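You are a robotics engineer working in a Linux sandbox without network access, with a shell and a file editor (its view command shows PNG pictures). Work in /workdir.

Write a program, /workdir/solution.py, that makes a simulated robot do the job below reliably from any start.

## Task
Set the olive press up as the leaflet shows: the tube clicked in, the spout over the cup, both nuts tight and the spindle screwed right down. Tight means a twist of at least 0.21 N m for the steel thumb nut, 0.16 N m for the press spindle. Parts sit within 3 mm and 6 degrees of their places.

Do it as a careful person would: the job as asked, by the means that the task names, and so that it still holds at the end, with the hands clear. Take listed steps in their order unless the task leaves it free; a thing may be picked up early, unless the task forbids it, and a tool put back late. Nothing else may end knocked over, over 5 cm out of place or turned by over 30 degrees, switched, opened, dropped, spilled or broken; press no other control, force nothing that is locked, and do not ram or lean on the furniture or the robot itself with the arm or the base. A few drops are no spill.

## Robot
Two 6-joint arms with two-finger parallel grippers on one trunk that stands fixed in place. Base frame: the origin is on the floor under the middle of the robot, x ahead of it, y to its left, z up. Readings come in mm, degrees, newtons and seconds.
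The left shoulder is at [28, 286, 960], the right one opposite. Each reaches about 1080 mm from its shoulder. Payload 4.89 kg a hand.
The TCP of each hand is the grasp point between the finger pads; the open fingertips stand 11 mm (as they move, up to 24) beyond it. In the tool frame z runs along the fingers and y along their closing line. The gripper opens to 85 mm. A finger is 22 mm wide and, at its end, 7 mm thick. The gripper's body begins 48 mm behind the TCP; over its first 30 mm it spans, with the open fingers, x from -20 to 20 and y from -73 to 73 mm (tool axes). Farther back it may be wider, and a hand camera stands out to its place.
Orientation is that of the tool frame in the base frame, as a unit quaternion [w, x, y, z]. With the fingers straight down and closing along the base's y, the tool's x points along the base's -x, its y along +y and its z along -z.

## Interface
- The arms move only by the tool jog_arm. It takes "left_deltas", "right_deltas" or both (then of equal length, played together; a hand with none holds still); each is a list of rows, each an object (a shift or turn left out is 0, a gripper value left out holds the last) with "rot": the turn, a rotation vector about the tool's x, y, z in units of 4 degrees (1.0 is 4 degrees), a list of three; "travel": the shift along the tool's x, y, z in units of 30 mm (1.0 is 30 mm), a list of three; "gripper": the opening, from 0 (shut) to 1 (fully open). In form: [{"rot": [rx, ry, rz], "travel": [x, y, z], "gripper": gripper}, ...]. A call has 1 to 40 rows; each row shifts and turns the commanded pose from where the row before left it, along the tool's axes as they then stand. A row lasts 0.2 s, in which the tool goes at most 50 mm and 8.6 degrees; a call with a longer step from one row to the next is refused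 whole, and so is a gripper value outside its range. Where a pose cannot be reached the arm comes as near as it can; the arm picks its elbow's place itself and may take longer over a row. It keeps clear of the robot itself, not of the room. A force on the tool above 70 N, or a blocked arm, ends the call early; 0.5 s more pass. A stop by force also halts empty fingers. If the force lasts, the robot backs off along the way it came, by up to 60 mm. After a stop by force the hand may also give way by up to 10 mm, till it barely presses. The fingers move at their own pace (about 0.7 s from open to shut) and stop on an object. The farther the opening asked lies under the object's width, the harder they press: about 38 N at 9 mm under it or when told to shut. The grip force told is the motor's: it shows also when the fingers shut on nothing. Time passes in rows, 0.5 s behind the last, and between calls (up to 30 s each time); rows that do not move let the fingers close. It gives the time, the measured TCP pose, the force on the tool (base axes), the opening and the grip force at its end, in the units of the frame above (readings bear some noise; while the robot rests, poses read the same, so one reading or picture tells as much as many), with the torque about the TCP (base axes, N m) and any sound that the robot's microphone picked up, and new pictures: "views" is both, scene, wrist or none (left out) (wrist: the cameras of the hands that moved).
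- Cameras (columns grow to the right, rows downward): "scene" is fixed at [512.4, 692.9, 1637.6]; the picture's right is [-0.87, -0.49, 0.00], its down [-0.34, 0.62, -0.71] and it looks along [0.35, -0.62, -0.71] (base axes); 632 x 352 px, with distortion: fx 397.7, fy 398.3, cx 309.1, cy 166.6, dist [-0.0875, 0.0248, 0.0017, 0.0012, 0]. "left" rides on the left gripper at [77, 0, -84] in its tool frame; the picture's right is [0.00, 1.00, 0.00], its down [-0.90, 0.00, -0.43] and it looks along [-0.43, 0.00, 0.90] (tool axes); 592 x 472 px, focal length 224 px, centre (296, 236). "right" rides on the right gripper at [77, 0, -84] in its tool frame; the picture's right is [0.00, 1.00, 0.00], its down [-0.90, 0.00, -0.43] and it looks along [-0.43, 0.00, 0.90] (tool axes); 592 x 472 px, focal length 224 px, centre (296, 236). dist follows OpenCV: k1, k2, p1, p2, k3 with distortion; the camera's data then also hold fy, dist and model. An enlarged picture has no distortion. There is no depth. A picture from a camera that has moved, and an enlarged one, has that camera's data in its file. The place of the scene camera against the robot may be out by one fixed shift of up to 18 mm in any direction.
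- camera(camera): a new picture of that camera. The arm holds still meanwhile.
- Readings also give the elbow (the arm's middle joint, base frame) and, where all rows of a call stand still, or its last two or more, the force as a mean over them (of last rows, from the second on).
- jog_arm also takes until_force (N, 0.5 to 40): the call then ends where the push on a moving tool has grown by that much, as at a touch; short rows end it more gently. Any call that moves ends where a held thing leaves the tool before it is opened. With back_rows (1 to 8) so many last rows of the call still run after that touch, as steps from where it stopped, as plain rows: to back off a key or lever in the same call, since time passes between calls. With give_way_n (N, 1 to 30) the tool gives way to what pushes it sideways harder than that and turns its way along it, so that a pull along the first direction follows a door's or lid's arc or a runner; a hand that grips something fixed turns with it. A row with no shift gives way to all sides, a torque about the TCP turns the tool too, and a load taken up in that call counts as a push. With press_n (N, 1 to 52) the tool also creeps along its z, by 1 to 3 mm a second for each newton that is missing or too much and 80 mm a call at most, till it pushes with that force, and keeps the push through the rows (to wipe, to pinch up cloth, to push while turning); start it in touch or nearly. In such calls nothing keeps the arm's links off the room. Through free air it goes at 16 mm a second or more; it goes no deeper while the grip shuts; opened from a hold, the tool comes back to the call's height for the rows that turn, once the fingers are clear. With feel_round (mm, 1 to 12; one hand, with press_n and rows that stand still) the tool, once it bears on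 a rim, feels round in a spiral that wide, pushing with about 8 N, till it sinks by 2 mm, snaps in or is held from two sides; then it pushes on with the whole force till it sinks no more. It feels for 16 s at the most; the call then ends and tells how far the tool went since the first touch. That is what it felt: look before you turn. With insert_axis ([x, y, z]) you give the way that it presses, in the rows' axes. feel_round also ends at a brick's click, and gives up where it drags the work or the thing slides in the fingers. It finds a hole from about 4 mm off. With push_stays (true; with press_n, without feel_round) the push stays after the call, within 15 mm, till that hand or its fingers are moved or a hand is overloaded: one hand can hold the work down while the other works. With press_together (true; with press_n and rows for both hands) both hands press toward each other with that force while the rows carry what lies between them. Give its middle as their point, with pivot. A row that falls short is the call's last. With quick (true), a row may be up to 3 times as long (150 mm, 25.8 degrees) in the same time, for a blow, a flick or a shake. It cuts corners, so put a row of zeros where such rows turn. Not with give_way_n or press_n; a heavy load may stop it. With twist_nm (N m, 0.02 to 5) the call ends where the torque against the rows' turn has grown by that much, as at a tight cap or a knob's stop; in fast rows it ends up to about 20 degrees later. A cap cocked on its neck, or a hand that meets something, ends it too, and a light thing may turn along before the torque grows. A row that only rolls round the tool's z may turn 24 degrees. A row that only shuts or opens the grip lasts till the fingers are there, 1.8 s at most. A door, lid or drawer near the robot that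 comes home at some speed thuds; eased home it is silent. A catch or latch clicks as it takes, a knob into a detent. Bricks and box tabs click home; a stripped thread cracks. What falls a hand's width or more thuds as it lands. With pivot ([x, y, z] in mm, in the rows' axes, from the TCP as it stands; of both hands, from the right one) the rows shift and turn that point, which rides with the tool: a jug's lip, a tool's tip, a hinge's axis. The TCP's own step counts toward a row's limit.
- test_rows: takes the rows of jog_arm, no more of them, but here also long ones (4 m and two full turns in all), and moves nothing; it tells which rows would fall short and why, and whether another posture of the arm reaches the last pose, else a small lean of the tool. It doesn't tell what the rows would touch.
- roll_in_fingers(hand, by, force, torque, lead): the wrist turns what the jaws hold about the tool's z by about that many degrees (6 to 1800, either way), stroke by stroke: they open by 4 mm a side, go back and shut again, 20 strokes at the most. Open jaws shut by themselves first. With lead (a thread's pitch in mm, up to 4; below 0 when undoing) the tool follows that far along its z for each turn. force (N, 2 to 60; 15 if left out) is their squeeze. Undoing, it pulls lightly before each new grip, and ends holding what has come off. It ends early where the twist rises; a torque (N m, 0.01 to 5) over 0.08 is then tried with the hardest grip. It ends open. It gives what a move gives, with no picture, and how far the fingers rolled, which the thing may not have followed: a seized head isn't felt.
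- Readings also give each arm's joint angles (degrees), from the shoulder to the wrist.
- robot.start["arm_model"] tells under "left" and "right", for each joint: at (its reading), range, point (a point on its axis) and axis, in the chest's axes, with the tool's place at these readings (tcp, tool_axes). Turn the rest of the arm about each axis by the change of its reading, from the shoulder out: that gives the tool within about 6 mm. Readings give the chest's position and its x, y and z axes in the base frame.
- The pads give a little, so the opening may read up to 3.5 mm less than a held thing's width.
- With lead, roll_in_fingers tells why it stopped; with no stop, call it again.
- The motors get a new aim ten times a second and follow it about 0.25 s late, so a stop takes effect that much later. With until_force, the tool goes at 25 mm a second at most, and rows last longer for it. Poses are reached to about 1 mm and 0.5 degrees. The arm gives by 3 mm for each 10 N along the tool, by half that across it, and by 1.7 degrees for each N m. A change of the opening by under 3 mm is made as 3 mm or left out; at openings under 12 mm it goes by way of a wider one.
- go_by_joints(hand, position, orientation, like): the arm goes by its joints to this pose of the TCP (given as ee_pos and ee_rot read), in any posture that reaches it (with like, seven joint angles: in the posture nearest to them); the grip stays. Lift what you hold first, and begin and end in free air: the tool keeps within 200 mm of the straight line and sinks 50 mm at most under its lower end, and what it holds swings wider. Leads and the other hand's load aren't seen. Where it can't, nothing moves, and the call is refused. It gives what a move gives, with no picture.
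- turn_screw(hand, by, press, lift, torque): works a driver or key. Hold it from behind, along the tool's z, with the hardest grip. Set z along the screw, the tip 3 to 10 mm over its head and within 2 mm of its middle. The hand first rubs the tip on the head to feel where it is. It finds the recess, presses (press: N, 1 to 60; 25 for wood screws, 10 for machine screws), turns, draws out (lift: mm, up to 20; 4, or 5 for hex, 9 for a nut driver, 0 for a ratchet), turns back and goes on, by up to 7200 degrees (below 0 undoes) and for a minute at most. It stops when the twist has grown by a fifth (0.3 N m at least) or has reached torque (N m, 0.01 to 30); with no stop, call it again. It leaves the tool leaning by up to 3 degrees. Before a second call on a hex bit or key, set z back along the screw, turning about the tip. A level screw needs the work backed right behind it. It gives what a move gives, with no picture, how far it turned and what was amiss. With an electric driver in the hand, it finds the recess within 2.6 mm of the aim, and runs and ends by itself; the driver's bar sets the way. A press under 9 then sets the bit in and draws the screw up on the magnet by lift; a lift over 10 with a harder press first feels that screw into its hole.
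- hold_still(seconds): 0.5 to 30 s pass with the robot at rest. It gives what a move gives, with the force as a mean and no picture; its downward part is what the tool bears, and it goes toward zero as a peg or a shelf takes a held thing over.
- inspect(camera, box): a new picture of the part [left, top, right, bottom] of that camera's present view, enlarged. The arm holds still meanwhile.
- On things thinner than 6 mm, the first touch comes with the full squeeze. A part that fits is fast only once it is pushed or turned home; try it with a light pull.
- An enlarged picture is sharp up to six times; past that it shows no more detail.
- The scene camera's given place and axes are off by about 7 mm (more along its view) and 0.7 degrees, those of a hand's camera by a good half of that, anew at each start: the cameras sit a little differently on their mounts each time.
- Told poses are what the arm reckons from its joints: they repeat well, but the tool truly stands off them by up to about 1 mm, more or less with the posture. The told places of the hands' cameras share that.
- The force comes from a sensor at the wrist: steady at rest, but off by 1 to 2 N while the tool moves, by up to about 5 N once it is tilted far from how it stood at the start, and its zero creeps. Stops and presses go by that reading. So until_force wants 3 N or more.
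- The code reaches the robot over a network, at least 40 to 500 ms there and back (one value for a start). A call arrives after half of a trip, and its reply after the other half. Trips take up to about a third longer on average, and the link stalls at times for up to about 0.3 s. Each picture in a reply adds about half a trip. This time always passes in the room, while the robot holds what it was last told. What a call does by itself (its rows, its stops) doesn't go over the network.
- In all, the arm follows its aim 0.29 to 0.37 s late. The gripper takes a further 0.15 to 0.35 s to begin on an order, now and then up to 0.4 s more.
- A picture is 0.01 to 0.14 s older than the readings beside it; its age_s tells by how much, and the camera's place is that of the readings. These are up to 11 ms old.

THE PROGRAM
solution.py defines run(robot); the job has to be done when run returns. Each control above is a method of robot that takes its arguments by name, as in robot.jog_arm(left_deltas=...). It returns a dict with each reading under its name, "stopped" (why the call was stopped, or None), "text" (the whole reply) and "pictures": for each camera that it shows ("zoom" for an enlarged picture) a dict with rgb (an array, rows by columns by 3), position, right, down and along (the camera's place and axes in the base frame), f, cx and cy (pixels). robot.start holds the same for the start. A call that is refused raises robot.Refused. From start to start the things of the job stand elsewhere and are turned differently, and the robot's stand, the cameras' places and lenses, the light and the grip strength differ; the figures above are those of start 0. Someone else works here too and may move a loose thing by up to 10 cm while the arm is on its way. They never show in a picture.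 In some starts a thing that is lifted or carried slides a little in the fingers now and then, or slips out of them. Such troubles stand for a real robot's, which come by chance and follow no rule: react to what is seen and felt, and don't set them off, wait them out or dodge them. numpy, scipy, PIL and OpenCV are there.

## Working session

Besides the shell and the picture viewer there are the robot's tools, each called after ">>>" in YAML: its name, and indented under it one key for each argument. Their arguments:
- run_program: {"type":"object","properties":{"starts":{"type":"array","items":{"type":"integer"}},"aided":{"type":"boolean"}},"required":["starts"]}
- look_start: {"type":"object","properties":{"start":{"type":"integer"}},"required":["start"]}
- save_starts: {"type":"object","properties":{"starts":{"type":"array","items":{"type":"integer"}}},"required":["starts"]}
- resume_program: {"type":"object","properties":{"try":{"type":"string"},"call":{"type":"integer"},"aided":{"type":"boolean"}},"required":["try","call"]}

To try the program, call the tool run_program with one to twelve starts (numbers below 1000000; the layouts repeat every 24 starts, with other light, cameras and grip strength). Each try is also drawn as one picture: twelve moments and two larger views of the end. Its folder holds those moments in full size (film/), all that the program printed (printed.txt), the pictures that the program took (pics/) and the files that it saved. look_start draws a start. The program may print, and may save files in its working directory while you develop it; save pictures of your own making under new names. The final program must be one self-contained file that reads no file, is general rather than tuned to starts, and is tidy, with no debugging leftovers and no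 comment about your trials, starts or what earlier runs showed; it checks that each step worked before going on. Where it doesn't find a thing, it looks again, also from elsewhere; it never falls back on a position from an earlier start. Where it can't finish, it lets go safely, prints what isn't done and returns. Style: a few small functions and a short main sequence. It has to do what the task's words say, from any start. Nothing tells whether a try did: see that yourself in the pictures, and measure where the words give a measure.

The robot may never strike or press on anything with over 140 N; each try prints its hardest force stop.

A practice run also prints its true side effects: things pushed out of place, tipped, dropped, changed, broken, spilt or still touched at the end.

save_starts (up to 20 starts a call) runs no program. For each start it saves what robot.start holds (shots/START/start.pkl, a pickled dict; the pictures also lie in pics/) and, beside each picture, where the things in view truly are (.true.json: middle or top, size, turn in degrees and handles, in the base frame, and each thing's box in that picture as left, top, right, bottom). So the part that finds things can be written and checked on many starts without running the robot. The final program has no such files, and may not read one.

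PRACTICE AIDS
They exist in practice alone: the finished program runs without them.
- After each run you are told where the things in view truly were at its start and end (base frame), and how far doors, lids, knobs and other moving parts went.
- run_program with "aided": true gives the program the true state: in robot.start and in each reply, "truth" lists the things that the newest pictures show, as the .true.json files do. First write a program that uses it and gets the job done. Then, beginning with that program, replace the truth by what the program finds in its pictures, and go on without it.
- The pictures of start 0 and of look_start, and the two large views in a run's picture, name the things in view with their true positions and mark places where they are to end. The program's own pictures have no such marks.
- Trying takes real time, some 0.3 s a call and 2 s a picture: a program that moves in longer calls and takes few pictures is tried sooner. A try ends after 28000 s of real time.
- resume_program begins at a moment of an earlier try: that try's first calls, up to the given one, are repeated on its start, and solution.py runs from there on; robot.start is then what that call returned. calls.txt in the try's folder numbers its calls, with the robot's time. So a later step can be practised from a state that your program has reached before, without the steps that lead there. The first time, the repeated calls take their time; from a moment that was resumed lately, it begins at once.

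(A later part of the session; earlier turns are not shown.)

```bash
cd /workdir && cat src/80_steps.py src/90_main.py dev/harness.py dev/full.py
```

```text
# ---------------------------------------------------------------- the steps

TUBE_TOP = 878.0
LOWEST_RELEASE, FINGER_ROOM = 860.0, 25.0       # for a level layer with a finger under it: over the pan's rim, over the stack
PAN_SEAT = shift(0.8, 1.2, BED)                 # the layers settle towards the hand that lets them go, so it leans the other way


@dataclasses.dataclass
class Thread:
    length: float           # from its first bite to tight
    pitch: float
    torque: float           # N m, with a margin over what counts as tight
    grasps: list


NUT_THREAD = Thread(7.5, 1.25, 0.33, NUT.grasps[:3])
SPINDLE_THREAD = Thread(12, 2, 0.28, [grasp(shift(z=65) @ pointing(0, tilt) @ shift(z=12), 51, tilt / 8) for tilt in (20, 30, 40)])


def sits(thing, goal):
    """Whether a thing is seen to be in this pose."""
    part = thing.part
    miss = min((between(goal, pose) for pose in part.turned(thing.pose)), key=lambda miss: norm(miss[3:]))
    turn = miss[3:] if part.symmetry >= 180 else miss[3:5]
    if norm(miss[:3]) < 30: log('sits', part.name, miss, thing.mark, truth(part.name, z=goal[2, 3]))
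    return thing.mark > 0.25 and norm(miss[:3]) < part.slack and norm(turn) < 4.5


def put(arms, loose, part, seat, release_at=None):
    """Gets a loose part into its seat, which is given in the press's frame, and sees that it is there."""
    press_views, before, astray = watch(arms), None, False
    for _ in range(7):
        for arm in arms:
            arm.taken = None
        with attempt(arms):
            arm, thing = astray and find_stray(arms, part, loose, *before) or find(arms, part, loose)
            if not astray:
                before = (press_views + [each.table_view for each in arms],
                          [other for each in arms for other in each.things if other is not thing])
            if not sits(thing, arm.press @ seat):
                arm = bring(arm, thing, seat if release_at is None else release_at)
                if arm is None:
                    continue
                if not sits(look_in_press(arm, part, seat), arm.press @ seat):
                    raise Trouble(f'the {part.name} does not sit right')
            loose.remove(part)
            arm.blocks.pop(thing, None)
            arm.blocks[part, len(loose)] = part.blocks(arm.press @ seat)
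            save_state(f'{13 - len(loose)}{part.name}', arms, [p.name for p in loose])
            return arm
        astray = astray or any(arm.taken for arm in arms)
    raise Trouble(f'the {part.name} is not in its place')


def press_down(arm, top):
    """Presses on a point with the edge of the shut fingers until something snaps."""
    blocks = np.array(arm.blocks['press'], float)
    tools = [(tilt, top @ pointing(azimuth, tilt) @ shift(-11, 0, -tip_length(0))) for azimuth in range(-60, 61, 15) for tilt in (15, 25, 35)]
    _, tool = max(tools, key=lambda entry: arm.ease((entry[1], shift(z=30) @ entry[1]), False, 0, blocks) - entry[0] / 5)
    arm.grip(0)
    arm.go(shift(z=30) @ tool)
    arm.settle(shift(z=8) @ tool)
    free = arm.feel()
    for depth in range(0, 52, 4):
        if arm.follow(shift(z=-depth) @ tool) or 'snap' in arm.sounds or arm.force[2] - free[2] > 52 or arm.pose[2, 3] < tool[2, 3] - 9:
            break
    log('click', depth, arm.force - free, arm.pose[:3, 3] - tool[:3, 3], tool[:3, 2])
    arm.move(shift(z=30) @ tool, step=10)


def click_tube(arm, seat):
    """Presses the tube home; returns where its axis then stands in the press's frame."""
    for _ in range(4):
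        tube = look_in_press(arm, TUBE, seat)
        if 'snap' in arm.sounds + arm.other.sounds and sits(tube, arm.press @ seat):
            return shift(*(inverse(arm.press) @ tube.pose)[:2, 3])
        with attempt([arm]):
            press_down(arm, shift(*tube.pose[:2, 3], TUBE_TOP))
    raise Trouble('the tube has not clicked in')


def stack_layers(arms, loose, axis):
    """Threads mats and disc on the tube; returns the height of the stack's top."""
    top = PAN_FLOOR
    for part in (MAT, MAT, DISC, MAT, MAT):
        thickness = part.grasps[0].width
        put(arms, loose, part, axis @ shift(z=top + thickness / 2), axis @ shift(z=max(LOWEST_RELEASE, top + FINGER_ROOM)))
        top += thickness
    return top


def plan_strokes(arms, seat, thread, blocks):
    """The arm, the grasp, the part's pose at the start of a stroke and the stroke's angle that suit best."""
    plans = []
    for arm, way, swing, azimuth in itertools.product(arms, thread.grasps, (60, 90, 120), range(-30, 121, 15)):
        start = arm.press @ seat @ spin('z', azimuth)
        tools = [start @ shift(z=height) @ spin('z', -angle) @ way.hold
                 for angle in range(0, swing + 1, 30) for height in (1.5, thread.length + 25)]
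        plans.append((arm.ease(tools, False, way.width + 14, blocks) + swing / 6 - way.cost, arm, way, start, swing))
    ease, *plan = max(plans, key=lambda plan: plan[0])
    log('strokes', ease, plan[0].side, plan[1].cost * 8, bearing(plan[2][:, 0]), plan[3])
    if ease == -math.inf:
        raise Trouble('there is no room to turn')
    return plan


def twist(arm, axis):
    """The torque with which the tool turns a thing clockwise about an upright axis."""
    return arm.moment[2] + np.cross((arm.pose - axis)[:3, 3] / 1000, arm.force)[2]


def stroke(arm, part, thread, way, start, angles):
    """Grips, turns clockwise, lets go and swings back; returns the angle, whether it met a stop and the last torque.

    It turns through the angles, or with none in small steps up to the thread's torque.
    """
    def helix(turns, sink=0):
        return [start @ shift(z=-sink - thread.pitch * turn / 360) @ spin('z', -turn) @ way.hold for turn in turns]

    free = twist(arm, start)
    close_on(arm, way, part)
    if angles:
        stopped = bool(arm.follow(*helix(angles, 1), twist_nm=0.2))
    else:
        for tool in helix(range(2, 26, 2)):
            arm.follow(tool)
            log('    step', twist(arm, start) - free)
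            if twist(arm, start) - free > thread.torque + 0.05:
                break
        stopped = twist(arm, start) - free > 0.7 * thread.torque
    angle, torque = -bearing((inverse(start) @ arm.pose @ inverse(way.hold))[:, 0]), twist(arm, start)
    arm.grip(way.width + 14)
    torque -= twist(arm, start)
    arm.move(*helix(np.linspace(angle, 0, math.ceil(abs(angle) / 6.9) + 2), thread.pitch * angle / 720))
    return angle, stopped, torque


def tighten(arms, part, seat, thread, height, blocks):
    """Turns a part that stands this high over its seat down its thread, until the torque is reached."""
    arm, way, start, swing = plan_strokes(arms, seat, thread, blocks)
    arm.grip(way.width + 14)
    arm.go(start @ shift(z=height) @ way.hold @ BACK)
    reach(arm, start @ shift(z=height) @ way.hold, part)
    stopped = False
    while height > -2.5:
        step = 6 if height > 1.2 else 3
        angle, stopped, torque = stroke(arm, part, thread, way, start @ shift(z=height), () if stopped else range(step, swing + 1, step))
        height -= thread.pitch * max(angle, 10) / 360
        log('stroke', angle, stopped, torque, height, arm.force, truth(part.name, z=920))
        if torque > thread.torque:
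            return arm.move(arm.aim @ BACK, step=10)
    raise Trouble(f'the {part.name} turns without getting tight')


def screw_down(arms, loose, part, seat, thread):
    """Sets a nut or the spindle on its thread and screws it right down."""
    height = thread.length
    arm = put(arms, loose, part, shift(z=height) @ seat)
    for _ in range(4):
        with attempt(arms):
            tighten(arms, part, seat, thread, height, arm.obstacles('table', (part, len(loose))))
            if sits(look_in_press(arm, part, seat), arm.press @ seat):
                return
        seen = max((look_in_press(arm, part, shift(z=rise) @ seat) for rise in np.linspace(0, thread.length, 4)), key=lambda thing: thing.mark)
        height = np.clip(seen.pose[2, 3] - seat[2, 3], 0, thread.length)
    raise Trouble(f'the {part.name} is not tight')


def set_up(arms, loose):
    survey(arms, loose)
    put(arms, loose, CUP, shift(RING_X, 0, BOARD))
    put(arms, loose, PAN, PAN_SEAT)
    tube_seat = PAN_SEAT @ shift(z=PAN_FLOOR - BED)
    axis = click_tube(put(arms, loose, TUBE, tube_seat @ shift(z=1)), tube_seat)
    top = stack_layers(arms, loose, axis)
    put(arms, loose, BLOCK, shift(*axis[:2, 3] / 2, top))
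    put(arms, loose, BEAM, shift(z=SHOULDERS))
    for y in POSTS:
        screw_down(arms, loose, NUT, shift(0, y, BEAM_TOP), NUT_THREAD)
    screw_down(arms, loose, SPINDLE, shift(z=top + 37), SPINDLE_THREAD)


def run(robot):
    blocks = {'table': [TABLE_BLOCK], 'unseen': [(*TABLE_BLOCK[:6], STUD_TOPS + 5)], 'rack': []}
    arms = right, left = Arm(robot, 'right', blocks), Arm(robot, 'left', blocks)
    right.other, left.other = left, right
    loose = [CUP, PAN, TUBE, MAT, MAT, DISC, MAT, MAT, BLOCK, BEAM, NUT, NUT, SPINDLE]
    try:
        set_up(arms, loose)
        print('The press is set up.')
    except Trouble as trouble:
        print(f'Not done: {trouble}. Still to be fitted: {", ".join(part.name for part in loose) or "nothing"}.')
        for arm in arms:
            with contextlib.suppress(Trouble):
                back_off(arm)
                arm.stand_by()
import pickle, os, time
np.set_printoptions(suppress=True, precision=2, linewidth=200)
_LOG = open('log.txt', 'w')
_ST = dict(calls=0, clock=0, n=0, truth=None)
def log(*a):
    _LOG.write(f"[{_ST['calls']} {_ST['clock']:.0f}s] " + ' '.join(f'{x:.2f}' if isinstance(x, float) else str(x) for x in a) + '\n'); _LOG.flush()
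class Wrap:
    def __init__(s, robot): s._r = robot; s.start = _ST['start'] = robot.start; s.Refused = robot.Refused
    def __getattr__(s, k):
        f = getattr(s._r, k)
        def g(**kw):
            _ST['calls'] += 1
            r = f(**kw)
            _ST['clock'] = r.get('clock', _ST['clock'])
            if r.get('truth'): _ST['truth'] = r['truth']
            for l in r.get('text', '').split('\n'):
                if l and not l.startswith(('clock', 'left_', 'right_', 'chest')) and k != 'inspect' and 'as much as was asked' not in l and 'joints allow' not in l and 'stops so far' not in l: log('   TEXT', l[:230])
            if r.get('stopped') and ('as much as was asked' not in r['stopped'] or 'until_force' in kw):
                for h in ('left', 'right'):
                    if h + '_deltas' in kw: log('   at', np.array(r[h + '_ee_pos']), r[h + '_force'], r[h + '_opening'])
            return r
        return g
def _slim(p):
    d = dict(vars(p)); d['rgb'] = d['rgb'].astype(np.uint8); return d
def _shot(tag, pictures, items, data=None):
    _ST['n'] += 1; ims = []
    for pic in pictures:
        im = np.ascontiguousarray(pic.rgb[..., ::-1].astype(np.uint8))
        for outline, pose in items:
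            e = outline(carry(inverse(pose), pic.camera[:3, 3])); X = carry(pose, e[:, :3])
            for u, k in zip(pic.project(X), pic.shows(X)):
                cv2.circle(im, tuple(int(round(a * 8)) for a in np.clip(u, -999, 9999)), 8, (0, 255, 0) if k else (255, 0, 255), -1, cv2.LINE_AA, 3)
        cv2.putText(im, f"{_ST['calls']} {tag}", (4, 20), 0, 0.7, (0, 255, 255), 2); ims.append(im)
    name = f"f{_ST['calls']:04d}_{tag.split()[0]}"
    cv2.imwrite(name + '.jpg', np.hstack(ims))
    pickle.dump(([_slim(p) for p in pictures], [T for _, T in items], data), open(name + '.pkl', 'wb'))
_PICS = []
_snap = Arm.snap
def _snap2(self, *a):
    _PICS.append(_snap(self, *a)); del _PICS[:-4]; return _PICS[-1]
Arm.snap = _snap2
_look_at, _look_round, _both = look_at, look_round, look_with_both
def look_at(arm, part, guess, *a, **k):
    t = _look_at(arm, part, guess, *a, **k); _shot(f'look_{part.name} {t.mark:.2f}', _PICS[-1:], [(part.outline, t.pose)], guess); return t
def look_round(arm, *a):
    _look_round(arm, *a); _shot('round', _PICS[-1:], [(t.part.outline, t.pose) for t in arm.things], arm.press)
def look_with_both(arm, part, outline, guesses, axes, stiffness):
    t = _both(arm, part, outline, guesses, axes, stiffness)
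    _shot(f"{'hold' if stiffness is IN_THE_JAWS else 'seat'}_{part.name} {t.mark:.2f}", _PICS[-2:], [(outline, t.pose)], (guesses, axes, arm.press, _ST['truth'])); return t
_find_stray, _examine, _watch = find_stray, examine, watch
def watch(arms):
    _ST['watch'] = _watch(arms); return list(_ST['watch'])
def examine(arm, part, guesses):
    _PICS.clear(); t = _examine(arm, part, guesses)
    if _PICS: _shot(f'examine_{part.name} {t.mark:.2f}', _PICS[-3:], [(part.close_outline, t.pose)], (guesses, arm.press, _ST['truth']))
    return t
def find_stray(arms, part, parts, before, others):
    n = _ST['calls']; save_state(f'stray{n}', arms, part.name)
    try: return _find_stray(arms, part, parts, before, others)
    finally: pickle.dump(([_slim(p) for p in before], [_slim(p) for p in _ST['watch'] + [A.table_view for A in arms]], _ST['truth']), open(f'f{n:04d}_watch_{part.name}.pkl', 'wb'))
def truth(*names, z=None):
    return sorted({(*map(int, t['centre']), int(t['yaw']), t['tilt']) for t in _ST['truth'] or [] if t['name'].split()[-1] in names and t['name'] != 'spindle block' and (z is None or -6 < t['centre'][2] - z < 120)})
_KEYS = ('load', 'correction', 'aim', 'mount', 'press', 'held', 'pose', 'joints', 'opening', 'wood', 'rest')
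def save_state(name, arms, extra=None):
    log('STATE', name)
    arms = sorted(arms, key=lambda A: A.side)
    things = [[(t.part.name, t.pose, t.mark) for t in A.things] for A in arms]
    pickle.dump(dict(calls=_ST['calls'], clock=_ST['clock'], blocks={(k if isinstance(k, str) else (k[0].name, k[1])): v for k, v in arms[0].blocks.items() if isinstance(k, (str, tuple))}, things=things, extra=extra,
                     arms=[{k: getattr(A, k) for k in _KEYS} for A in arms], views=[_slim(A.table_view) for A in arms], start={k: v for k, v in _ST['start'].items() if k != 'truth'}), open(f'state_{name}.pkl', 'wb'))
def load_state(robot, path):
    st = pickle.load(open(path, 'rb'))
    now = getattr(robot, 'start', None)
    robot.start = _ST['start'] = st['start']
    st['blocks'] = {(k if isinstance(k, str) else (globals()[k[0].upper()], k[1])): v for k, v in st['blocks'].items()}
    L, R = Arm(robot, 'left', st['blocks']), Arm(robot, 'right', st['blocks']); L.other, R.other = R, L
    for A, d, things in zip((L, R), st['arms'], st['things']):
        A.__dict__.update(d); A.things = [Thing(globals()[n.upper()], T, m) for n, T, m in things]
        A.blocks.update({t: t.part.blocks(t.pose) for t in A.things})
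        if now and A.side + '_ee_pos' in now:
            was = A.pose; A.read(now)
            if norm(between(was, A.pose)) > 1: log('RESUME DIFFERS', A.side, between(was, A.pose)); A.aim = A.pose
    for A, d in zip((L, R), st.get('views', ())):
        A.table_view = Picture.__new__(Picture); A.table_view.__dict__.update(d); A.table_view.rgb = d['rgb'].astype(np.float32)
    _ST['calls'] = st['calls']
    return L, R, st['extra']
def truth_poses(start):
    import json, glob
    seen = {}
    if not isinstance(start, int): seen = {(t['name'], tuple(t['centre'])): t for t in start}
    for f in glob.glob(f'/workdir/shots/{start}/pics/*.true.json') if isinstance(start, int) else []:
        for t in json.load(open(f))['things']: seen[(t['name'], tuple(t['centre']))] = t
    out = {}
    for (n, c), t in sorted(seen.items()):
        n = n if n == 'spindle block' else n.split()[-1]
        T = shift(*c) @ spin('z', t['yaw'])
        T = dict(pan=T @ spin('z', 90) @ shift(14.5, 0, -12), beam=T @ spin('z', 90) @ shift(z=-12), tube=T @ spin('y', 90) @ shift(z=-31),
                 spindle=T @ spin('z', -90) @ spin('y', t['tilt']) @ shift(z=-36.5), mat=T @ spin('z', 90) @ spin('y', 90), disc=T @ spin('z', 90) @ spin('y', 90)).get(n, T @ shift(z=740 - c[2]))
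        out.setdefault(n, []).append(T)
    return out
def new_cell(robot):
    blocks = {'table': [TABLE_BLOCK], 'unseen': [(*TABLE_BLOCK[:6], 945)], 'rack': []}
    L, R = Arm(robot, 'left', blocks), Arm(robot, 'right', blocks); L.other, R.other = R, L
    return L, R
_run = run
_print = print
def print(*a):
    _print(*a); log('PRINT', *a)
def run(robot):
    import traceback
    try: _run(Wrap(robot)); log('END')
    except Exception: log('FAILED', traceback.format_exc()[-900:]); _print(traceback.format_exc()[-900:])
```

>>> run_program:
  starts: [84,85,86,87,88,89,90,91,92,93,94,95]
  aided: true

```text
start 84: the program ran to its end; ended at 2266 s after 1046 calls; force stops 0; side effects: none; picture: runs/037_start84/film.png
truly, at the start (base frame, mm): blue tasting cup middle [860.0, 517.0, 763.0], turned 157.0 degrees; spouted oil pan middle [753.0, 261.0, 752.0], turned -61.0 degrees; woven press mat middle [907.0, -196.0, 806.0], turned 5.0 degrees; woven press mat middle [911.0, -248.0, 806.0], turned 5.0 degrees; steel press disc middle [926.0, -403.0, 806.0], turned 5.0 degrees; woven press mat middle [916.0, -300.0, 806.0], turned 5.0 degrees; woven press mat middle [921.0, -352.0, 806.0], turned 5.0 degrees; wooden pressure block middle [694.0, -218.0, 758.0], turned 23.0 degrees; red cross beam middle [947.0, 262.0, 752.0], turned -70.0 degrees; centre tube middle [747.0, 449.0, 751.0], turned 75.0 degrees; steel thumb nut middle [677.0, -431.0, 748.0], turned -159.0 degrees; steel thumb nut middle [682.0, -364.0, 748.0], turned -47.0 degrees; press spindle middle [743.0, -517.0, 757.0], turned -56.0 degrees
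truly, at the end (base frame, mm): blue tasting cup middle [753.0, 0.0, 777.0], turned 127.0 degrees; spouted oil pan middle [855.0, 0.0, 822.0], turned -90.0 degrees; woven press mat middle [868.0, -1.0, 843.0], turned -20.0 degrees; woven press mat middle [868.0, -1.0, 829.0], turned 5.0 degrees; steel press disc middle [869.0, -1.0, 836.0], turned 1.0 degrees; woven press mat middle [868.0, -1.0, 819.0], turned 57.0 degrees; woven press mat middle [868.0, -1.0, 853.0], turned -5.0 degrees; wooden pressure block middle [870.0, 0.0, 876.0], turned 33.0 degrees; red cross beam middle [871.0, 1.0, 916.0], turned -90.0 degrees; centre tube middle [870.0, 0.0, 845.0], turned 170.0 degrees; steel thumb nut middle [870.0, 105.0, 936.0], turned -102.0 degrees; steel thumb nut middle [870.0, -105.0, 936.0], turned 16.0 degrees; press spindle middle [871.0, 1.0, 932.0], turned 88.0 degrees; spindle block middle [750.0, -412.0, 755.0], turned -90.0 degrees
Mishap: the right arm did not get through (stopped in row 6 (right hand): the held thing left the tool; the commanded pose is now the measured one).
Mishap: the right arm did not get through (stopped in row 5 (right hand): the held thing left the tool; the commanded pose is now the measured one).
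Mishap: the right arm did not get through (stopped in row 9 (right hand): the held thing left the tool; the commanded pose is now the measured one).
The press is set up.

start 85: the program ran to its end; ended at 2255 s after 955 calls; force stops 0; side effects: none; picture: runs/037_start85/film.png
truly, at the start (base frame, mm): blue tasting cup middle [765.0, 334.0, 763.0], turned 104.0 degrees; spouted oil pan middle [742.0, 188.0, 752.0], turned -87.0 degrees; woven press mat middle [907.0, -261.0, 806.0], turned -2.0 degrees; woven press mat middle [905.0, -313.0, 806.0], turned -2.0 degrees; steel press disc middle [901.0, -469.0, 806.0], turned -2.0 degrees; woven press mat middle [904.0, -365.0, 806.0], turned -2.0 degrees; woven press mat middle [902.0, -417.0, 806.0], turned -2.0 degrees; wooden pressure block middle [726.0, -252.0, 758.0], turned -122.0 degrees; red cross beam middle [942.0, 264.0, 752.0], turned -56.0 degrees; centre tube middle [635.0, 322.0, 751.0], turned 176.0 degrees; steel thumb nut middle [778.0, -581.0, 748.0], turned -50.0 degrees; steel thumb nut middle [718.0, -381.0, 748.0], turned -159.0 degrees; press spindle middle [876.0, -604.0, 757.0], turned -180.0 degrees; spindle block middle [750.0, -462.0, 755.0], turned -90.0 degrees
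truly, at the end (base frame, mm): blue tasting cup middle [753.0, -50.0, 777.0], turned 74.0 degrees; spouted oil pan middle [855.0, -49.0, 822.0], turned -90.0 degrees; woven press mat middle [868.0, -50.0, 853.0], turned -5.0 degrees; woven press mat middle [868.0, -50.0, 829.0], turned 4.0 degrees; steel press disc middle [869.0, -50.0, 836.0], turned 4.0 degrees; woven press mat middle [868.0, -50.0, 819.0], turned -1.0 degrees; woven press mat middle [868.0, -50.0, 843.0], turned 46.0 degrees; wooden pressure block middle [870.0, -49.0, 876.0], turned -122.0 degrees; red cross beam middle [870.0, -50.0, 916.0], turned -90.0 degrees; centre tube middle [870.0, -49.0, 845.0], turned 176.0 degrees; steel thumb nut middle [870.0, 55.0, 936.0], turned -22.0 degrees; steel thumb nut middle [870.0, -155.0, 936.0], turned -113.0 degrees; press spindle middle [870.0, -50.0, 932.0], turned 91.0 degrees; spindle block middle [750.0, -462.0, 755.0], turned -90.0 degrees
Mishap: the left arm did not get through (stopped in row 4 (left hand): the held thing left the tool; the commanded pose is now the measured one).
The press is set up.

start 86: the program ran to its end; ended at 2418 s after 1331 calls; force stops 0; side effects: none; picture: runs/037_start86/film.png
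truly, at the start (base frame, mm): blue tasting cup middle [804.0, 452.0, 763.0], turned -4.0 degrees; spouted oil pan middle [752.0, 297.0, 752.0], turned -73.0 degrees; woven press mat middle [909.0, -163.0, 806.0], turned 13.0 degrees; woven press mat middle [920.0, -214.0, 806.0], turned 13.0 degrees; steel press disc middle [954.0, -366.0, 806.0], turned 13.0 degrees; woven press mat middle [931.0, -265.0, 806.0], turned 13.0 degrees; woven press mat middle [942.0, -315.0, 806.0], turned 13.0 degrees; wooden pressure block middle [667.0, -168.0, 758.0], turned -126.0 degrees; red cross beam middle [1006.0, 382.0, 752.0], turned 30.0 degrees; centre tube middle [737.0, 458.0, 751.0], turned 89.0 degrees; steel thumb nut middle [658.0, -347.0, 748.0], turned 128.0 degrees; steel thumb nut middle [813.0, -252.0, 748.0], turned -106.0 degrees; press spindle middle [677.0, -464.0, 757.0], turned 43.0 degrees; spindle block middle [750.0, -362.0, 755.0], turned -90.0 degrees
truly, at the end (base frame, mm): blue tasting cup middle [753.0, 50.0, 777.0], turned -15.0 degrees; spouted oil pan middle [855.0, 50.0, 822.0], turned -90.0 degrees; woven press mat middle [867.0, 49.0, 843.0], turned -5.0 degrees; woven press mat middle [868.0, 49.0, 853.0], turned 69.0 degrees; steel press disc middle [867.0, 49.0, 836.0], turned -4.0 degrees; woven press mat middle [867.0, 49.0, 829.0], turned 56.0 degrees; woven press mat middle [868.0, 49.0, 819.0], turned 3.0 degrees; wooden pressure block middle [870.0, 50.0, 876.0], turned -116.0 degrees; red cross beam middle [869.0, 49.0, 916.0], turned -90.0 degrees; centre tube middle [869.0, 50.0, 845.0], turned 146.0 degrees; steel thumb nut middle [870.0, 155.0, 936.0], turned 156.0 degrees; steel thumb nut middle [870.0, -55.0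, 936.0], turned -91.0 degrees; press spindle middle [869.0, 49.0, 932.0], turned 90.0 degrees; spindle block middle [750.0, -362.0, 755.0], turned -90.0 degrees
Mishap: the right arm did not get through (stopped in row 6 (right hand): the held thing left the tool; the commanded pose is now the measured one).
The press is set up.

start 87: the program ran to its end; ended at 2497 s after 1316 calls; force stops 0; side effects: none; picture: runs/037_start87/film.png
truly, at the start (base frame, mm): blue tasting cup middle [711.0, 447.0, 763.0], turned -7.0 degrees; spouted oil pan middle [684.0, 239.0, 752.0], turned 110.0 degrees; woven press mat middle [904.0, -205.0, 806.0], turned 14.0 degrees; woven press mat middle [916.0, -256.0, 806.0], turned 14.0 degrees; steel press disc middle [953.0, -407.0, 806.0], turned 14.0 degrees; woven press mat middle [928.0, -306.0, 806.0], turned 14.0 degrees; woven press mat middle [941.0, -357.0, 806.0], turned 14.0 degrees; wooden pressure block middle [681.0, -240.0, 758.0], turned 90.0 degrees; red cross beam middle [918.0, 258.0, 752.0], turned 133.0 degrees; centre tube middle [625.0, 411.0, 751.0], turned -49.0 degrees; steel thumb nut middle [796.0, -252.0, 748.0], turned -121.0 degrees; steel thumb nut middle [687.0, -348.0, 748.0], turned -87.0 degrees; press spindle middle [799.0, -526.0, 757.0], turned -30.0 degrees; spindle block middle [750.0, -412.0, 755.0], turned -90.0 degrees
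truly, at the end (base frame, mm): blue tasting cup middle [753.0, 0.0, 777.0], turned -16.0 degrees; spouted oil pan middle [856.0, 0.0, 822.0], turned -90.0 degrees; woven press mat middle [868.0, 0.0, 819.0], turned 55.0 degrees; woven press mat middle [869.0, -1.0, 829.0], turned 6.0 degrees; steel press disc middle [868.0, 0.0, 836.0], turned -6.0 degrees; woven press mat middle [868.0, 0.0, 843.0], turned -5.0 degrees; woven press mat middle [869.0, 0.0, 853.0], turned -15.0 degrees; wooden pressure block middle [871.0, 0.0, 876.0], turned 100.0 degrees; red cross beam middle [870.0, 0.0, 916.0], turned 90.0 degrees; centre tube middle [870.0, 0.0, 845.0], turned 174.0 degrees; steel thumb nut middle [870.0, -105.0, 936.0], turned -115.0 degrees; steel thumb nut middle [870.0, 105.0, 936.0], turned -59.0 degrees; press spindle middle [870.0, 0.0, 932.0], turned 91.0 degrees; spindle block middle [750.0, -412.0, 755.0], turned -90.0 degrees
Mishap: the fingers missed the block.
Mishap: the spindle is no longer where it was.
The press is set up.

start 88: the program ran to its end; ended at 2505 s after 1323 calls; force stops 0; side effects: none; picture: runs/037_start88/film.png
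truly, at the start (base frame, mm): blue tasting cup middle [787.0, 406.0, 763.0], turned -100.0 degrees; spouted oil pan middle [742.0, 234.0, 752.0], turned -95.0 degrees; woven press mat middle [930.0, -229.0, 806.0], turned 6.0 degrees; woven press mat middle [936.0, -280.0, 806.0], turned 6.0 degrees; steel press disc middle [952.0, -435.0, 806.0], turned 6.0 degrees; woven press mat middle [941.0, -332.0, 806.0], turned 6.0 degrees; woven press mat middle [947.0, -384.0, 806.0], turned 6.0 degrees; wooden pressure block middle [721.0, -208.0, 758.0], turned 87.0 degrees; red cross beam middle [1003.0, 337.0, 752.0], turned 134.0 degrees; centre tube middle [670.0, 431.0, 751.0], turned 85.0 degrees; steel thumb nut middle [657.0, -413.0, 748.0], turned 59.0 degrees; steel thumb nut middle [799.0, -335.0, 748.0], turned -86.0 degrees; press spindle middle [811.0, -495.0, 757.0], turned 151.0 degrees; spindle block middle [750.0, -412.0, 755.0], turned -90.0 degrees
truly, at the end (base frame, mm): blue tasting cup middle [754.0, 1.0, 777.0], turned -110.0 degrees; spouted oil pan middle [855.0, 1.0, 822.0], turned -90.0 degrees; woven press mat middle [868.0, 0.0, 829.0], turned 4.0 degrees; woven press mat middle [868.0, 1.0, 853.0], turned -13.0 degrees; steel press disc middle [868.0, 0.0, 836.0], turned -8.0 degrees; woven press mat middle [868.0, 0.0, 843.0], turned 46.0 degrees; woven press mat middle [868.0, 0.0, 819.0], turned -1.0 degrees; wooden pressure block middle [870.0, 1.0, 876.0], turned 97.0 degrees; red cross beam middle [869.0, 0.0, 916.0], turned 90.0 degrees; centre tube middle [870.0, 1.0, 845.0], turned 146.0 degrees; steel thumb nut middle [870.0, -105.0, 936.0], turned 77.0 degrees; steel thumb nut middle [870.0, 105.0, 936.0], turned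 -1.0 degrees; press spindle middle [869.0, 0.0, 932.0], turned 88.0 degrees; spindle block middle [750.0, -412.0, 755.0], turned -90.0 degrees
Mishap: the disc is no longer where it was.
The press is set up.

start 89: the program ran to its end; ended at 2560 s after 1288 calls; force stops 0; side effects: none; picture: runs/037_start89/film.png
truly, at the start (base frame, mm): blue tasting cup middle [675.0, 499.0, 763.0], turned -91.0 degrees; spouted oil pan middle [800.0, 297.0, 752.0], turned -158.0 degrees; woven press mat middle [920.0, -233.0, 806.0], turned 1.0 degrees; woven press mat middle [922.0, -285.0, 806.0], turned 1.0 degrees; steel press disc middle [925.0, -441.0, 806.0], turned 1.0 degrees; woven press mat middle [923.0, -337.0, 806.0], turned 1.0 degrees; woven press mat middle [924.0, -389.0, 806.0], turned 1.0 degrees; wooden pressure block middle [691.0, -228.0, 758.0], turned -168.0 degrees; red cross beam middle [1031.0, 356.0, 752.0], turned 85.0 degrees; centre tube middle [665.0, 331.0, 751.0], turned -68.0 degrees; steel thumb nut middle [657.0, -340.0, 748.0], turned 173.0 degrees; steel thumb nut middle [801.0, -346.0, 748.0], turned -120.0 degrees; press spindle middle [735.0, -529.0, 757.0], turned 35.0 degrees
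truly, at the end (base frame, mm): blue tasting cup middle [752.0, 0.0, 777.0], turned -121.0 degrees; spouted oil pan middle [856.0, 0.0, 822.0], turned -89.0 degrees; woven press mat middle [869.0, -1.0, 853.0], turned -15.0 degrees; woven press mat middle [869.0, -1.0, 843.0], turned 5.0 degrees; steel press disc middle [869.0, -1.0, 836.0], turned 55.0 degrees; woven press mat middle [869.0, -2.0, 819.0], turned 69.0 degrees; woven press mat middle [869.0, -1.0, 829.0], turned 55.0 degrees; wooden pressure block middle [871.0, 0.0, 876.0], turned -155.0 degrees; red cross beam middle [870.0, 1.0, 916.0], turned -90.0 degrees; centre tube middle [870.0, 0.0, 845.0], turned 165.0 degrees; steel thumb nut middle [870.0, 105.0, 936.0], turned -158.0 degrees; steel thumb nut middle [870.0, -105.0, 936.0], turned -164.0 degrees; press spindle middle [870.0, 1.0, 932.0], turned 94.0 degrees; spindle block middle [750.0, -412.0, 755.0], turned -90.0 degrees
Mishap: the right arm did not get through (stopped in row 5 (right hand): the held thing left the tool; the commanded pose is now the measured one).
Mishap: the right arm did not get through (stopped in row 4 (right hand): the held thing left the tool; the commanded pose is now the measured one).
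The press is set up.

start 90: the program ran to its end; ended at 3026 s after 1304 calls; force stops 0; side effects: none; picture: runs/037_start90/film.png
truly, at the start (base frame, mm): blue tasting cup middle [833.0, 521.0, 763.0], turned 146.0 degrees; spouted oil pan middle [716.0, 224.0, 752.0], turned -83.0 degrees; woven press mat middle [965.0, -215.0, 806.0], turned -10.0 degrees; woven press mat middle [955.0, -266.0, 806.0], turned -10.0 degrees; steel press disc middle [927.0, -419.0, 806.0], turned -10.0 degrees; woven press mat middle [946.0, -317.0, 806.0], turned -10.0 degrees; woven press mat middle [936.0, -368.0, 806.0], turned -10.0 degrees; wooden pressure block middle [691.0, -255.0, 758.0], turned 92.0 degrees; red cross beam middle [946.0, 282.0, 752.0], turned 108.0 degrees; centre tube middle [704.0, 408.0, 751.0], turned -32.0 degrees; steel thumb nut middle [706.0, -407.0, 748.0], turned -41.0 degrees; steel thumb nut middle [816.0, -222.0, 748.0], turned -106.0 degrees; press spindle middle [784.0, -443.0, 757.0], turned 65.0 degrees
truly, at the end (base frame, mm): blue tasting cup middle [752.0, -1.0, 777.0], turned 119.0 degrees; spouted oil pan middle [856.0, 0.0, 822.0], turned -89.0 degrees; woven press mat middle [869.0, -1.0, 853.0], turned -15.0 degrees; woven press mat middle [869.0, -1.0, 843.0], turned -15.0 degrees; steel press disc middle [870.0, -1.0, 836.0], turned -6.0 degrees; woven press mat middle [869.0, -1.0, 829.0], turned 64.0 degrees; woven press mat middle [869.0, -2.0, 819.0], turned 6.0 degrees; wooden pressure block middle [872.0, 0.0, 876.0], turned 112.0 degrees; red cross beam middle [870.0, 1.0, 916.0], turned 90.0 degrees; centre tube middle [871.0, 0.0, 845.0], turned 157.0 degrees; steel thumb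 nut middle [870.0, -105.0, 936.0], turned -26.0 degrees; steel thumb nut middle [870.0, 105.0, 936.0], turned -103.0 degrees; press spindle middle [870.0, 1.0, 932.0], turned 30.0 degrees; spindle block middle [792.0, -400.0, 755.0], turned -124.0 degrees
Mishap: the pan does not sit right.
Mishap: the left arm did not get through (stopped in row 16 (left hand): the held thing left the tool; the commanded pose is now the measured one).
The press is set up.

start 91: the program ran to its end; ended at 1991 s after 904 calls; force stops 0; side effects: none; picture: runs/037_start91/film.png
truly, at the start (base frame, mm): blue tasting cup middle [836.0, 330.0, 763.0], turned -165.0 degrees; spouted oil pan middle [757.0, 191.0, 752.0], turned -81.0 degrees; woven press mat middle [967.0, -309.0, 806.0], turned -12.0 degrees; woven press mat middle [957.0, -360.0, 806.0], turned -12.0 degrees; steel press disc middle [926.0, -513.0, 806.0], turned -12.0 degrees; woven press mat middle [946.0, -411.0, 806.0], turned -12.0 degrees; woven press mat middle [936.0, -462.0, 806.0], turned -12.0 degrees; wooden pressure block middle [702.0, -340.0, 758.0], turned 84.0 degrees; red cross beam middle [918.0, 221.0, 752.0], turned -94.0 degrees; centre tube middle [715.0, 419.0, 751.0], turned 105.0 degrees; steel thumb nut middle [675.0, -492.0, 748.0], turned 9.0 degrees; steel thumb nut middle [806.0, -408.0, 748.0], turned -91.0 degrees; press spindle middle [765.0, -566.0, 776.0], turned -86.0 degrees; spindle block middle [764.0, -524.0, 755.0], turned -78.0 degrees
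truly, at the end (base frame, mm): blue tasting cup middle [753.0, -100.0, 777.0], turned -165.0 degrees; spouted oil pan middle [856.0, -100.0, 822.0], turned -90.0 degrees; woven press mat middle [869.0, -100.0, 853.0], turned -47.0 degrees; woven press mat middle [869.0, -100.0, 829.0], turned -9.0 degrees; steel press disc middle [869.0, -101.0, 836.0], turned 2.0 degrees; woven press mat middle [869.0, -100.0, 843.0], turned 55.0 degrees; woven press mat middle [868.0, -101.0, 819.0], turned -1.0 degrees; wooden pressure block middle [870.0, -100.0, 876.0], turned 94.0 degrees; red cross beam middle [870.0, -100.0, 916.0], turned -90.0 degrees; centre tube middle [870.0, -100.0, 845.0], turned 147.0 degrees; steel thumb nut middle [870.0, 5.0, 936.0], turned 35.0 degrees; steel thumb nut middle [870.0, -205.0, 936.0], turned -77.0 degrees; press spindle middle [870.0, -100.0, 932.0], turned -90.0 degrees; spindle block middle [764.0, -524.0, 755.0], turned -78.0 degrees
The press is set up.

start 92: the program ran to its end; ended at 2127 s after 1029 calls; force stops 0; side effects: none; picture: runs/037_start92/film.png
truly, at the start (base frame, mm): blue tasting cup middle [935.0, 241.0, 763.0], turned -122.0 degrees; spouted oil pan middle [731.0, 198.0, 752.0], turned -157.0 degrees; woven press mat middle [939.0, -261.0, 806.0], turned 5.0 degrees; woven press mat middle [944.0, -312.0, 806.0], turned 5.0 degrees; steel press disc middle [958.0, -468.0, 806.0], turned 5.0 degrees; woven press mat middle [949.0, -364.0, 806.0], turned 5.0 degrees; woven press mat middle [953.0, -416.0, 806.0], turned 5.0 degrees; wooden pressure block middle [664.0, -251.0, 758.0], turned 109.0 degrees; red cross beam middle [1015.0, 272.0, 752.0], turned 93.0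 degrees; centre tube middle [683.0, 364.0, 751.0], turned -17.0 degrees; steel thumb nut middle [701.0, -393.0, 748.0], turned -85.0 degrees; steel thumb nut middle [824.0, -302.0, 748.0], turned 7.0 degrees; press spindle middle [764.0, -529.0, 757.0], turned -63.0 degrees; spindle block middle [747.0, -482.0, 755.0], turned -111.0 degrees
truly, at the end (base frame, mm): blue tasting cup middle [753.0, -50.0, 777.0], turned -133.0 degrees; spouted oil pan middle [855.0, -49.0, 822.0], turned -90.0 degrees; woven press mat middle [868.0, -50.0, 853.0], turned -15.0 degrees; woven press mat middle [868.0, -50.0, 843.0], turned -8.0 degrees; steel press disc middle [868.0, -50.0, 836.0], turned -4.0 degrees; woven press mat middle [868.0, -50.0, 819.0], turned -2.0 degrees; woven press mat middle [869.0, -50.0, 829.0], turned 5.0 degrees; wooden pressure block middle [870.0, -50.0, 876.0], turned 127.0 degrees; red cross beam middle [870.0, -50.0, 916.0], turned 90.0 degrees; centre tube middle [870.0, -49.0, 845.0], turned 148.0 degrees; steel thumb nut middle [870.0, 55.0, 936.0], turned -174.0 degrees; steel thumb nut middle [870.0, -155.0, 936.0], turned 16.0 degrees; press spindle middle [870.0, -50.0, 932.0], turned 89.0 degrees; spindle block middle [747.0, -482.0, 755.0], turned -111.0 degrees
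Mishap: the left arm did not get through (stopped in row 4 (left hand): the held thing left the tool; the commanded pose is now the measured one).
The press is set up.

start 93: the program ran to its end; ended at 2161 s after 909 calls; force stops 0; side effects: none; picture: runs/037_start93/film.png
truly, at the start (base frame, mm): blue tasting cup middle [790.0, 379.0, 763.0], turned -77.0 degrees; spouted oil pan middle [736.0, 183.0, 752.0], turned -94.0 degrees; woven press mat middle [919.0, -254.0, 806.0], turned 15.0 degrees; woven press mat middle [933.0, -304.0, 806.0], turned 15.0 degrees; steel press disc middle [974.0, -454.0, 806.0], turned 15.0 degrees; woven press mat middle [946.0, -354.0, 806.0], turned 15.0 degrees; woven press mat middle [960.0, -404.0, 806.0], turned 15.0 degrees; wooden pressure block middle [738.0, -308.0, 758.0], turned -163.0 degrees; red cross beam middle [900.0, 244.0, 752.0], turned -84.0 degrees; centre tube middle [687.0, 370.0, 751.0], turned 42.0 degrees; steel thumb nut middle [650.0, -502.0, 748.0], turned -7.0 degrees; steel thumb nut middle [829.0, -418.0, 748.0], turned 79.0 degrees; press spindle middle [729.0, -586.0, 757.0], turned 102.0 degrees; spindle block middle [750.0, -462.0, 755.0], turned -90.0 degrees
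truly, at the end (base frame, mm): blue tasting cup middle [753.0, -51.0, 777.0], turned -87.0 degrees; spouted oil pan middle [856.0, -50.0, 822.0], turned -90.0 degrees; woven press mat middle [869.0, -50.0, 843.0], turned -5.0 degrees; woven press mat middle [869.0, -51.0, 819.0], turned 9.0 degrees; steel press disc middle [869.0, -51.0, 836.0], turned -5.0 degrees; woven press mat middle [869.0, -51.0, 829.0], turned 55.0 degrees; woven press mat middle [869.0, -50.0, 853.0], turned -15.0 degrees; wooden pressure block middle [871.0, -50.0, 876.0], turned -153.0 degrees; red cross beam middle [870.0, -50.0, 916.0], turned -90.0 degrees; centre tube middle [871.0, -50.0, 845.0], turned 166.0 degrees; steel thumb nut middle [870.0, 55.0, 936.0], turned 23.0 degrees; steel thumb nut middle [870.0, -155.0, 936.0], turned 75.0 degrees; press spindle middle [870.0, -50.0, 932.0], turned 92.0 degrees; spindle block middle [750.0, -462.0, 755.0], turned -90.0 degrees
The press is set up.

start 94: the program ran to its end; ended at 2317 s after 1068 calls; force stops 0; side effects: none; picture: runs/037_start94/film.png
truly, at the start (base frame, mm): blue tasting cup middle [831.0, 410.0, 763.0], turned -51.0 degrees; spouted oil pan middle [749.0, 226.0, 752.0], turned -98.0 degrees; woven press mat middle [953.0, -292.0, 806.0], turned -20.0 degrees; woven press mat middle [935.0, -341.0, 806.0], turned -20.0 degrees; steel press disc middle [882.0, -488.0, 806.0], turned -20.0 degrees; woven press mat middle [917.0, -390.0, 806.0], turned -20.0 degrees; woven press mat middle [900.0, -439.0, 806.0], turned -20.0 degrees; wooden pressure block middle [743.0, -289.0, 758.0], turned 177.0 degrees; red cross beam middle [1029.0, 252.0, 752.0], turned -3.0 degrees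; centre tube middle [729.0, 363.0, 751.0], turned 169.0 degrees; steel thumb nut middle [645.0, -329.0, 748.0], turned 80.0 degrees; steel thumb nut middle [672.0, -389.0, 748.0], turned -73.0 degrees; press spindle middle [674.0, -463.0, 757.0], turned 25.0 degrees; spindle block middle [750.0, -462.0, 755.0], turned -90.0 degrees
truly, at the end (base frame, mm): blue tasting cup middle [754.0, -50.0, 777.0], turned -64.0 degrees; spouted oil pan middle [856.0, -50.0, 822.0], turned -90.0 degrees; woven press mat middle [869.0, -51.0, 829.0], turned 67.0 degrees; woven press mat middle [869.0, -51.0, 819.0], turned 64.0 degrees; steel press disc middle [869.0, -51.0, 836.0], turned 4.0 degrees; woven press mat middle [869.0, -51.0, 843.0], turned 46.0 degrees; woven press mat middle [869.0, -51.0, 853.0], turned -42.0 degrees; wooden pressure block middle [871.0, -49.0, 876.0], turned -166.0 degrees; red cross beam middle [870.0, -50.0, 916.0], turned -90.0 degrees; centre tube middle [871.0, -50.0, 845.0], turned 173.0 degrees; steel thumb nut middle [870.0, -155.0, 936.0], turned 112.0 degrees; steel thumb nut middle [870.0, 55.0, 936.0], turned 26.0 degrees; press spindle middle [870.0, -50.0, 932.0], turned 89.0 degrees; spindle block middle [750.0, -462.0, 755.0], turned -90.0 degrees
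Mishap: the pan does not sit right.
Mishap: the right arm did not get through (stopped in row 6 (right hand): the held thing left the tool; the commanded pose is now the measured one).
The press is set up.

start 95: the program ran to its end; ended at 2376 s after 965 calls; force stops 0; side effects: none; picture: runs/037_start95/film.png
truly, at the start (base frame, mm): blue tasting cup middle [822.0, 555.0, 763.0], turned 120.0 degrees; spouted oil pan middle [826.0, 301.0, 752.0], turned -84.0 degrees; woven press mat middle [865.0, -184.0, 806.0], turned 9.0 degrees; woven press mat middle [873.0, -235.0, 806.0], turned 9.0 degrees; steel press disc middle [898.0, -389.0, 806.0], turned 9.0 degrees; woven press mat middle [881.0, -287.0, 806.0], turned 9.0 degrees; woven press mat middle [890.0, -338.0, 806.0], turned 9.0 degrees; wooden pressure block middle [711.0, -170.0, 758.0], turned 175.0 degrees; red cross beam middle [1008.0, 261.0, 752.0], turned -99.0 degrees; centre tube middle [635.0, 359.0, 751.0], turned 180.0 degrees; steel thumb nut middle [677.0, -283.0, 748.0], turned 111.0 degrees; steel thumb nut middle [762.0, -286.0, 748.0], turned 173.0 degrees; press spindle middle [681.0, -370.0, 757.0], turned -59.0 degrees; spindle block middle [750.0, -362.0, 755.0], turned -90.0 degrees
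truly, at the end (base frame, mm): blue tasting cup middle [753.0, 50.0, 777.0], turned 100.0 degrees; spouted oil pan middle [855.0, 50.0, 822.0], turned -90.0 degrees; woven press mat middle [868.0, 49.0, 829.0], turned 4.0 degrees; woven press mat middle [868.0, 50.0, 853.0], turned -5.0 degrees; steel press disc middle [868.0, 49.0, 836.0], turned 4.0 degrees; woven press mat middle [868.0, 50.0, 843.0], turned 48.0 degrees; woven press mat middle [868.0, 49.0, 819.0], turned 4.0 degrees; wooden pressure block middle [870.0, 49.0, 876.0], turned -175.0 degrees; red cross beam middle [870.0, 49.0, 916.0], turned 90.0 degrees; centre tube middle [869.0, 50.0, 845.0], turned 172.0 degrees; steel thumb nut middle [870.0, 155.0, 936.0], turned 128.0 degrees; steel thumb nut middle [870.0, -55.0, 936.0], turned 120.0 degrees; press spindle middle [870.0, 49.0, 932.0], turned 89.0 degrees; spindle block middle [750.0, -362.0, 755.0], turned -90.0 degrees; mat rack middle [881.0, -287.0, 761.0], turned -81.0 degrees
The press is set up.
```

```bash
cd /workdir && ls runs | tail -15 && for s in 84 85 86 87 88 89 90 91 92 93 94 95; do echo "== $s"; grep -E "TROUBLE|FAILED|stray|left the tool|END" runs/037_start$s/log.txt | cut -c1-230; done
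```

```text
036_start81
036_start82
036_start83
037_start84
037_start85
037_start86
037_start87
037_start88
037_start89
037_start90
037_start91
037_start92
037_start93
037_start94
037_start95
== 84
[195 398s]    TEXT stopped in row 6 (right hand): the held thing left the tool; the commanded pose is now the measured one
[195 398s] PRINT Mishap: the right arm did not get through (stopped in row 6 (right hand): the held thing left the tool; the commanded pose is now the measured one).
[195 398s] TROUBLE the right arm did not get through (stopped in row 6 (right hand): the held thing left the tool; the commanded pose is now the measured one) []
[197 402s] STATE stray197
[221 460s] stray mat 15 [ 917.01 -300.74  807.  ] -> [ 915.14 -300.17  807.03] [-0.08  1.    0.  ] 0.72 [(907, -196, 808, 5, 90), (911, -248, 808, 5, 90), (916, -300, 806, 5, 90), (921, -352, 808, 5, 90)]
[366 756s]    TEXT stopped in row 5 (right hand): the held thing left the tool; the commanded pose is now the measured one
[366 756s] PRINT Mishap: the right arm did not get through (stopped in row 5 (right hand): the held thing left the tool; the commanded pose is now the measured one).
[366 756s] TROUBLE the right arm did not get through (stopped in row 5 (right hand): the held thing left the tool; the commanded pose is now the measured one) []
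[366 756s] STATE stray366
[391 811s] stray mat 15 [ 917.42 -159.85  807.  ] -> [ 884.2  -167.42  831.68] [ 0.01  0.47 -0.89] 0.28 [(868, -1, 819, 57, 180), (868, -1, 829, 5, 0), (885, -159, 820, -62, 41), (921, -351, 808, 5, 90)]
[402 832s] stray mat 14 [ 871. -150.  820.] -> [ 883.71 -159.77  820.89] [ 0.12 -0.65  0.75] 0.90 [(868, -1, 819, 57, 180), (868, -1, 829, 5, 0), (885, -159, 820, -62, 41), (921, -351, 808, 5, 90)]
[750 1534s]    TEXT stopped in row 9 (right hand): the held thing left the tool; the commanded pose is now the measured one
[750 1534s] PRINT Mishap: the right arm did not get through (stopped in row 9 (right hand): the held thing left the tool; the commanded pose is now the measured one).
[750 1534s] TROUBLE the right arm did not get through (stopped in row 9 (right hand): the held thing left the tool; the commanded pose is now the measured one) []
[750 1534s] STATE stray750
[772 1576s] stray nut 15 [ 679.24 -328.16  748.  ] -> [ 678.35 -329.17  748.24] [-0.03  0.01  1.  ] 0.88 [(678, -329, 748, -125, 0), (870, -105, 936, 16, 0)]
[1046 2265s] END
== 85
[89 231s]    TEXT stopped in row 4 (left hand): the held thing left the tool; the commanded pose is now the measured one
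[89 231s] PRINT Mishap: the left arm did not get through (stopped in row 4 (left hand): the held thing left the tool; the commanded pose is now the measured one).
[89 231s] TROUBLE the left arm did not get through (stopped in row 4 (left hand): the held thing left the tool; the commanded pose is now the measured one) []
[91 235s] STATE stray91
[112 304s] stray pan 73 [744.61 187.73 752.  ] -> [744.53 188.05 752.42] [0. 0. 1.] 0.95 [(740, 187, 752, -89, 0)]
[955 2254s] END
== 86
[392 725s]    TEXT stopped in row 6 (right hand): the held thing left the tool; the commanded pose is now the measured one
[392 725s] PRINT Mishap: the right arm did not get through (stopped in row 6 (right hand): the held thing left the tool; the commanded pose is now the measured one).
[392 725s] TROUBLE the right arm did not get through (stopped in row 6 (right hand): the held thing left the tool; the commanded pose is now the measured one) []
[392 725s] STATE stray392
[416 778s] stray mat 15 [ 914.88 -214.64  807.  ] -> [ 915.87 -214.24  808.33] [-0.22  0.98 -0.01] 0.67 [(867, 49, 829, 56, 180), (868, 49, 819, 3, 0), (868, 49, 843, -5, 0), (918, -214, 808, -168, 90)]
[1331 2418s] END
== 87
[423 841s] TROUBLE the fingers missed the block [(722, -205, 758, 91, 0)]
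[917 1852s] TROUBLE the spindle is no longer where it was [(799, -526, 757, -30, 74)]
[1316 2496s] END
== 88
[283 605s] TROUBLE the disc is no longer where it was [(952, -435, 806, 6, 90)]
[1323 2504s] END
== 89
[200 425s]    TEXT stopped in row 5 (right hand): the held thing left the tool; the commanded pose is now the measured one
[200 425s] PRINT Mishap: the right arm did not get through (stopped in row 5 (right hand): the held thing left the tool; the commanded pose is now the measured one).
[200 425s] TROUBLE the right arm did not get through (stopped in row 5 (right hand): the held thing left the tool; the commanded pose is now the measured one) []
[202 429s] STATE stray202
[226 488s] stray mat 15 [ 914.45 -338.37  807.  ] -> [ 915.   -337.88  808.21] [ 0.02 -1.    0.  ] 0.72 [(916, -337, 808, 1, 90), (920, -233, 806, 1, 90), (922, -285, 806, 1, 90), (924, -389, 806, 1, 90)]
[460 956s]    TEXT stopped in row 4 (right hand): the held thing left the tool; the commanded pose is now the measured one
[460 956s] PRINT Mishap: the right arm did not get through (stopped in row 4 (right hand): the held thing left the tool; the commanded pose is now the measured one).
[460 956s] TROUBLE the right arm did not get through (stopped in row 4 (right hand): the held thing left the tool; the commanded pose is now the measured one) []
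[462 960s] STATE stray462
[484 1009s] stray block 15 [ 689.88 -225.96  750.5 ] -> [ 689.9  -226.03  749.97] [-0. -0.  1.] 0.91 [(691, -226, 758, -168, 0)]
[1288 2560s] END
== 90
[119 303s] TROUBLE the pan does not sit right [(855, -1, 822, -90, 0)]
[119 303s] STATE stray119
[140 375s] stray pan 72 [868.   6. 826.] -> [858.94  -2.79 821.81] [0.01 0.01 1.  ] 0.82 [(855, -1, 822, -90, 0)]
[187 498s]    TEXT stopped in row 16 (left hand): the held thing left the tool; the commanded pose is now the measured one
[187 498s] PRINT Mishap: the left arm did not get through (stopped in row 16 (left hand): the held thing left the tool; the commanded pose is now the measured one).
[187 498s] TROUBLE the left arm did not get through (stopped in row 16 (left hand): the held thing left the tool; the commanded pose is now the measured one) []
[187 498s] STATE stray187
[208 554s] stray tube 15 [741.32 210.24 751.  ] -> [743.06 211.12 750.  ] [ 0.81 -0.59  0.07] 0.76 [(742, 213, 751, 55, 90)]
[1304 3024s] END
== 91
[904 1990s] END
== 92
[520 958s]    TEXT stopped in row 4 (left hand): the held thing left the tool; the commanded pose is now the measured one
[520 958s] PRINT Mishap: the left arm did not get through (stopped in row 4 (left hand): the held thing left the tool; the commanded pose is now the measured one).
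[520 958s] TROUBLE the left arm did not get through (stopped in row 4 (left hand): the held thing left the tool; the commanded pose is now the measured one) []
[522 962s] STATE stray522
[543 1006s] stray beam 49 [798.78 397.18 752.  ] -> [799.05 397.13 751.62] [ 0.01 -0.    1.  ] 0.89 [(800, 398, 752, -90, 0)]
[1029 2127s] END
== 93
[909 2161s] END
== 94
[113 241s] TROUBLE the pan does not sit right [(862, -60, 822, -36, 0)]
[113 241s] STATE stray113
[134 300s] stray pan 72 [865. -54. 826.] -> [864.47 -55.18 822.4 ] [-0. -0.  1.] 0.94 [(862, -60, 822, -36, 0)]
[426 875s]    TEXT stopped in row 6 (right hand): the held thing left the tool; the commanded pose is now the measured one
[426 875s] PRINT Mishap: the right arm did not get through (stopped in row 6 (right hand): the held thing left the tool; the commanded pose is now the measured one).
[426 875s] TROUBLE the right arm did not get through (stopped in row 6 (right hand): the held thing left the tool; the commanded pose is now the measured one) []
[426 875s] STATE stray426
[450 928s] stray mat 15 [ 899.44 -438.75  807.  ] -> [ 904.98 -440.19  807.43] [-0.34 -0.94  0.  ] 0.70 [(869, -51, 819, 64, 180), (869, -51, 829, 67, 180), (869, -51, 843, 46, 180), (906, -441, 807, 160, 90)]
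[1068 2316s] END
== 95
[965 2375s] END
```

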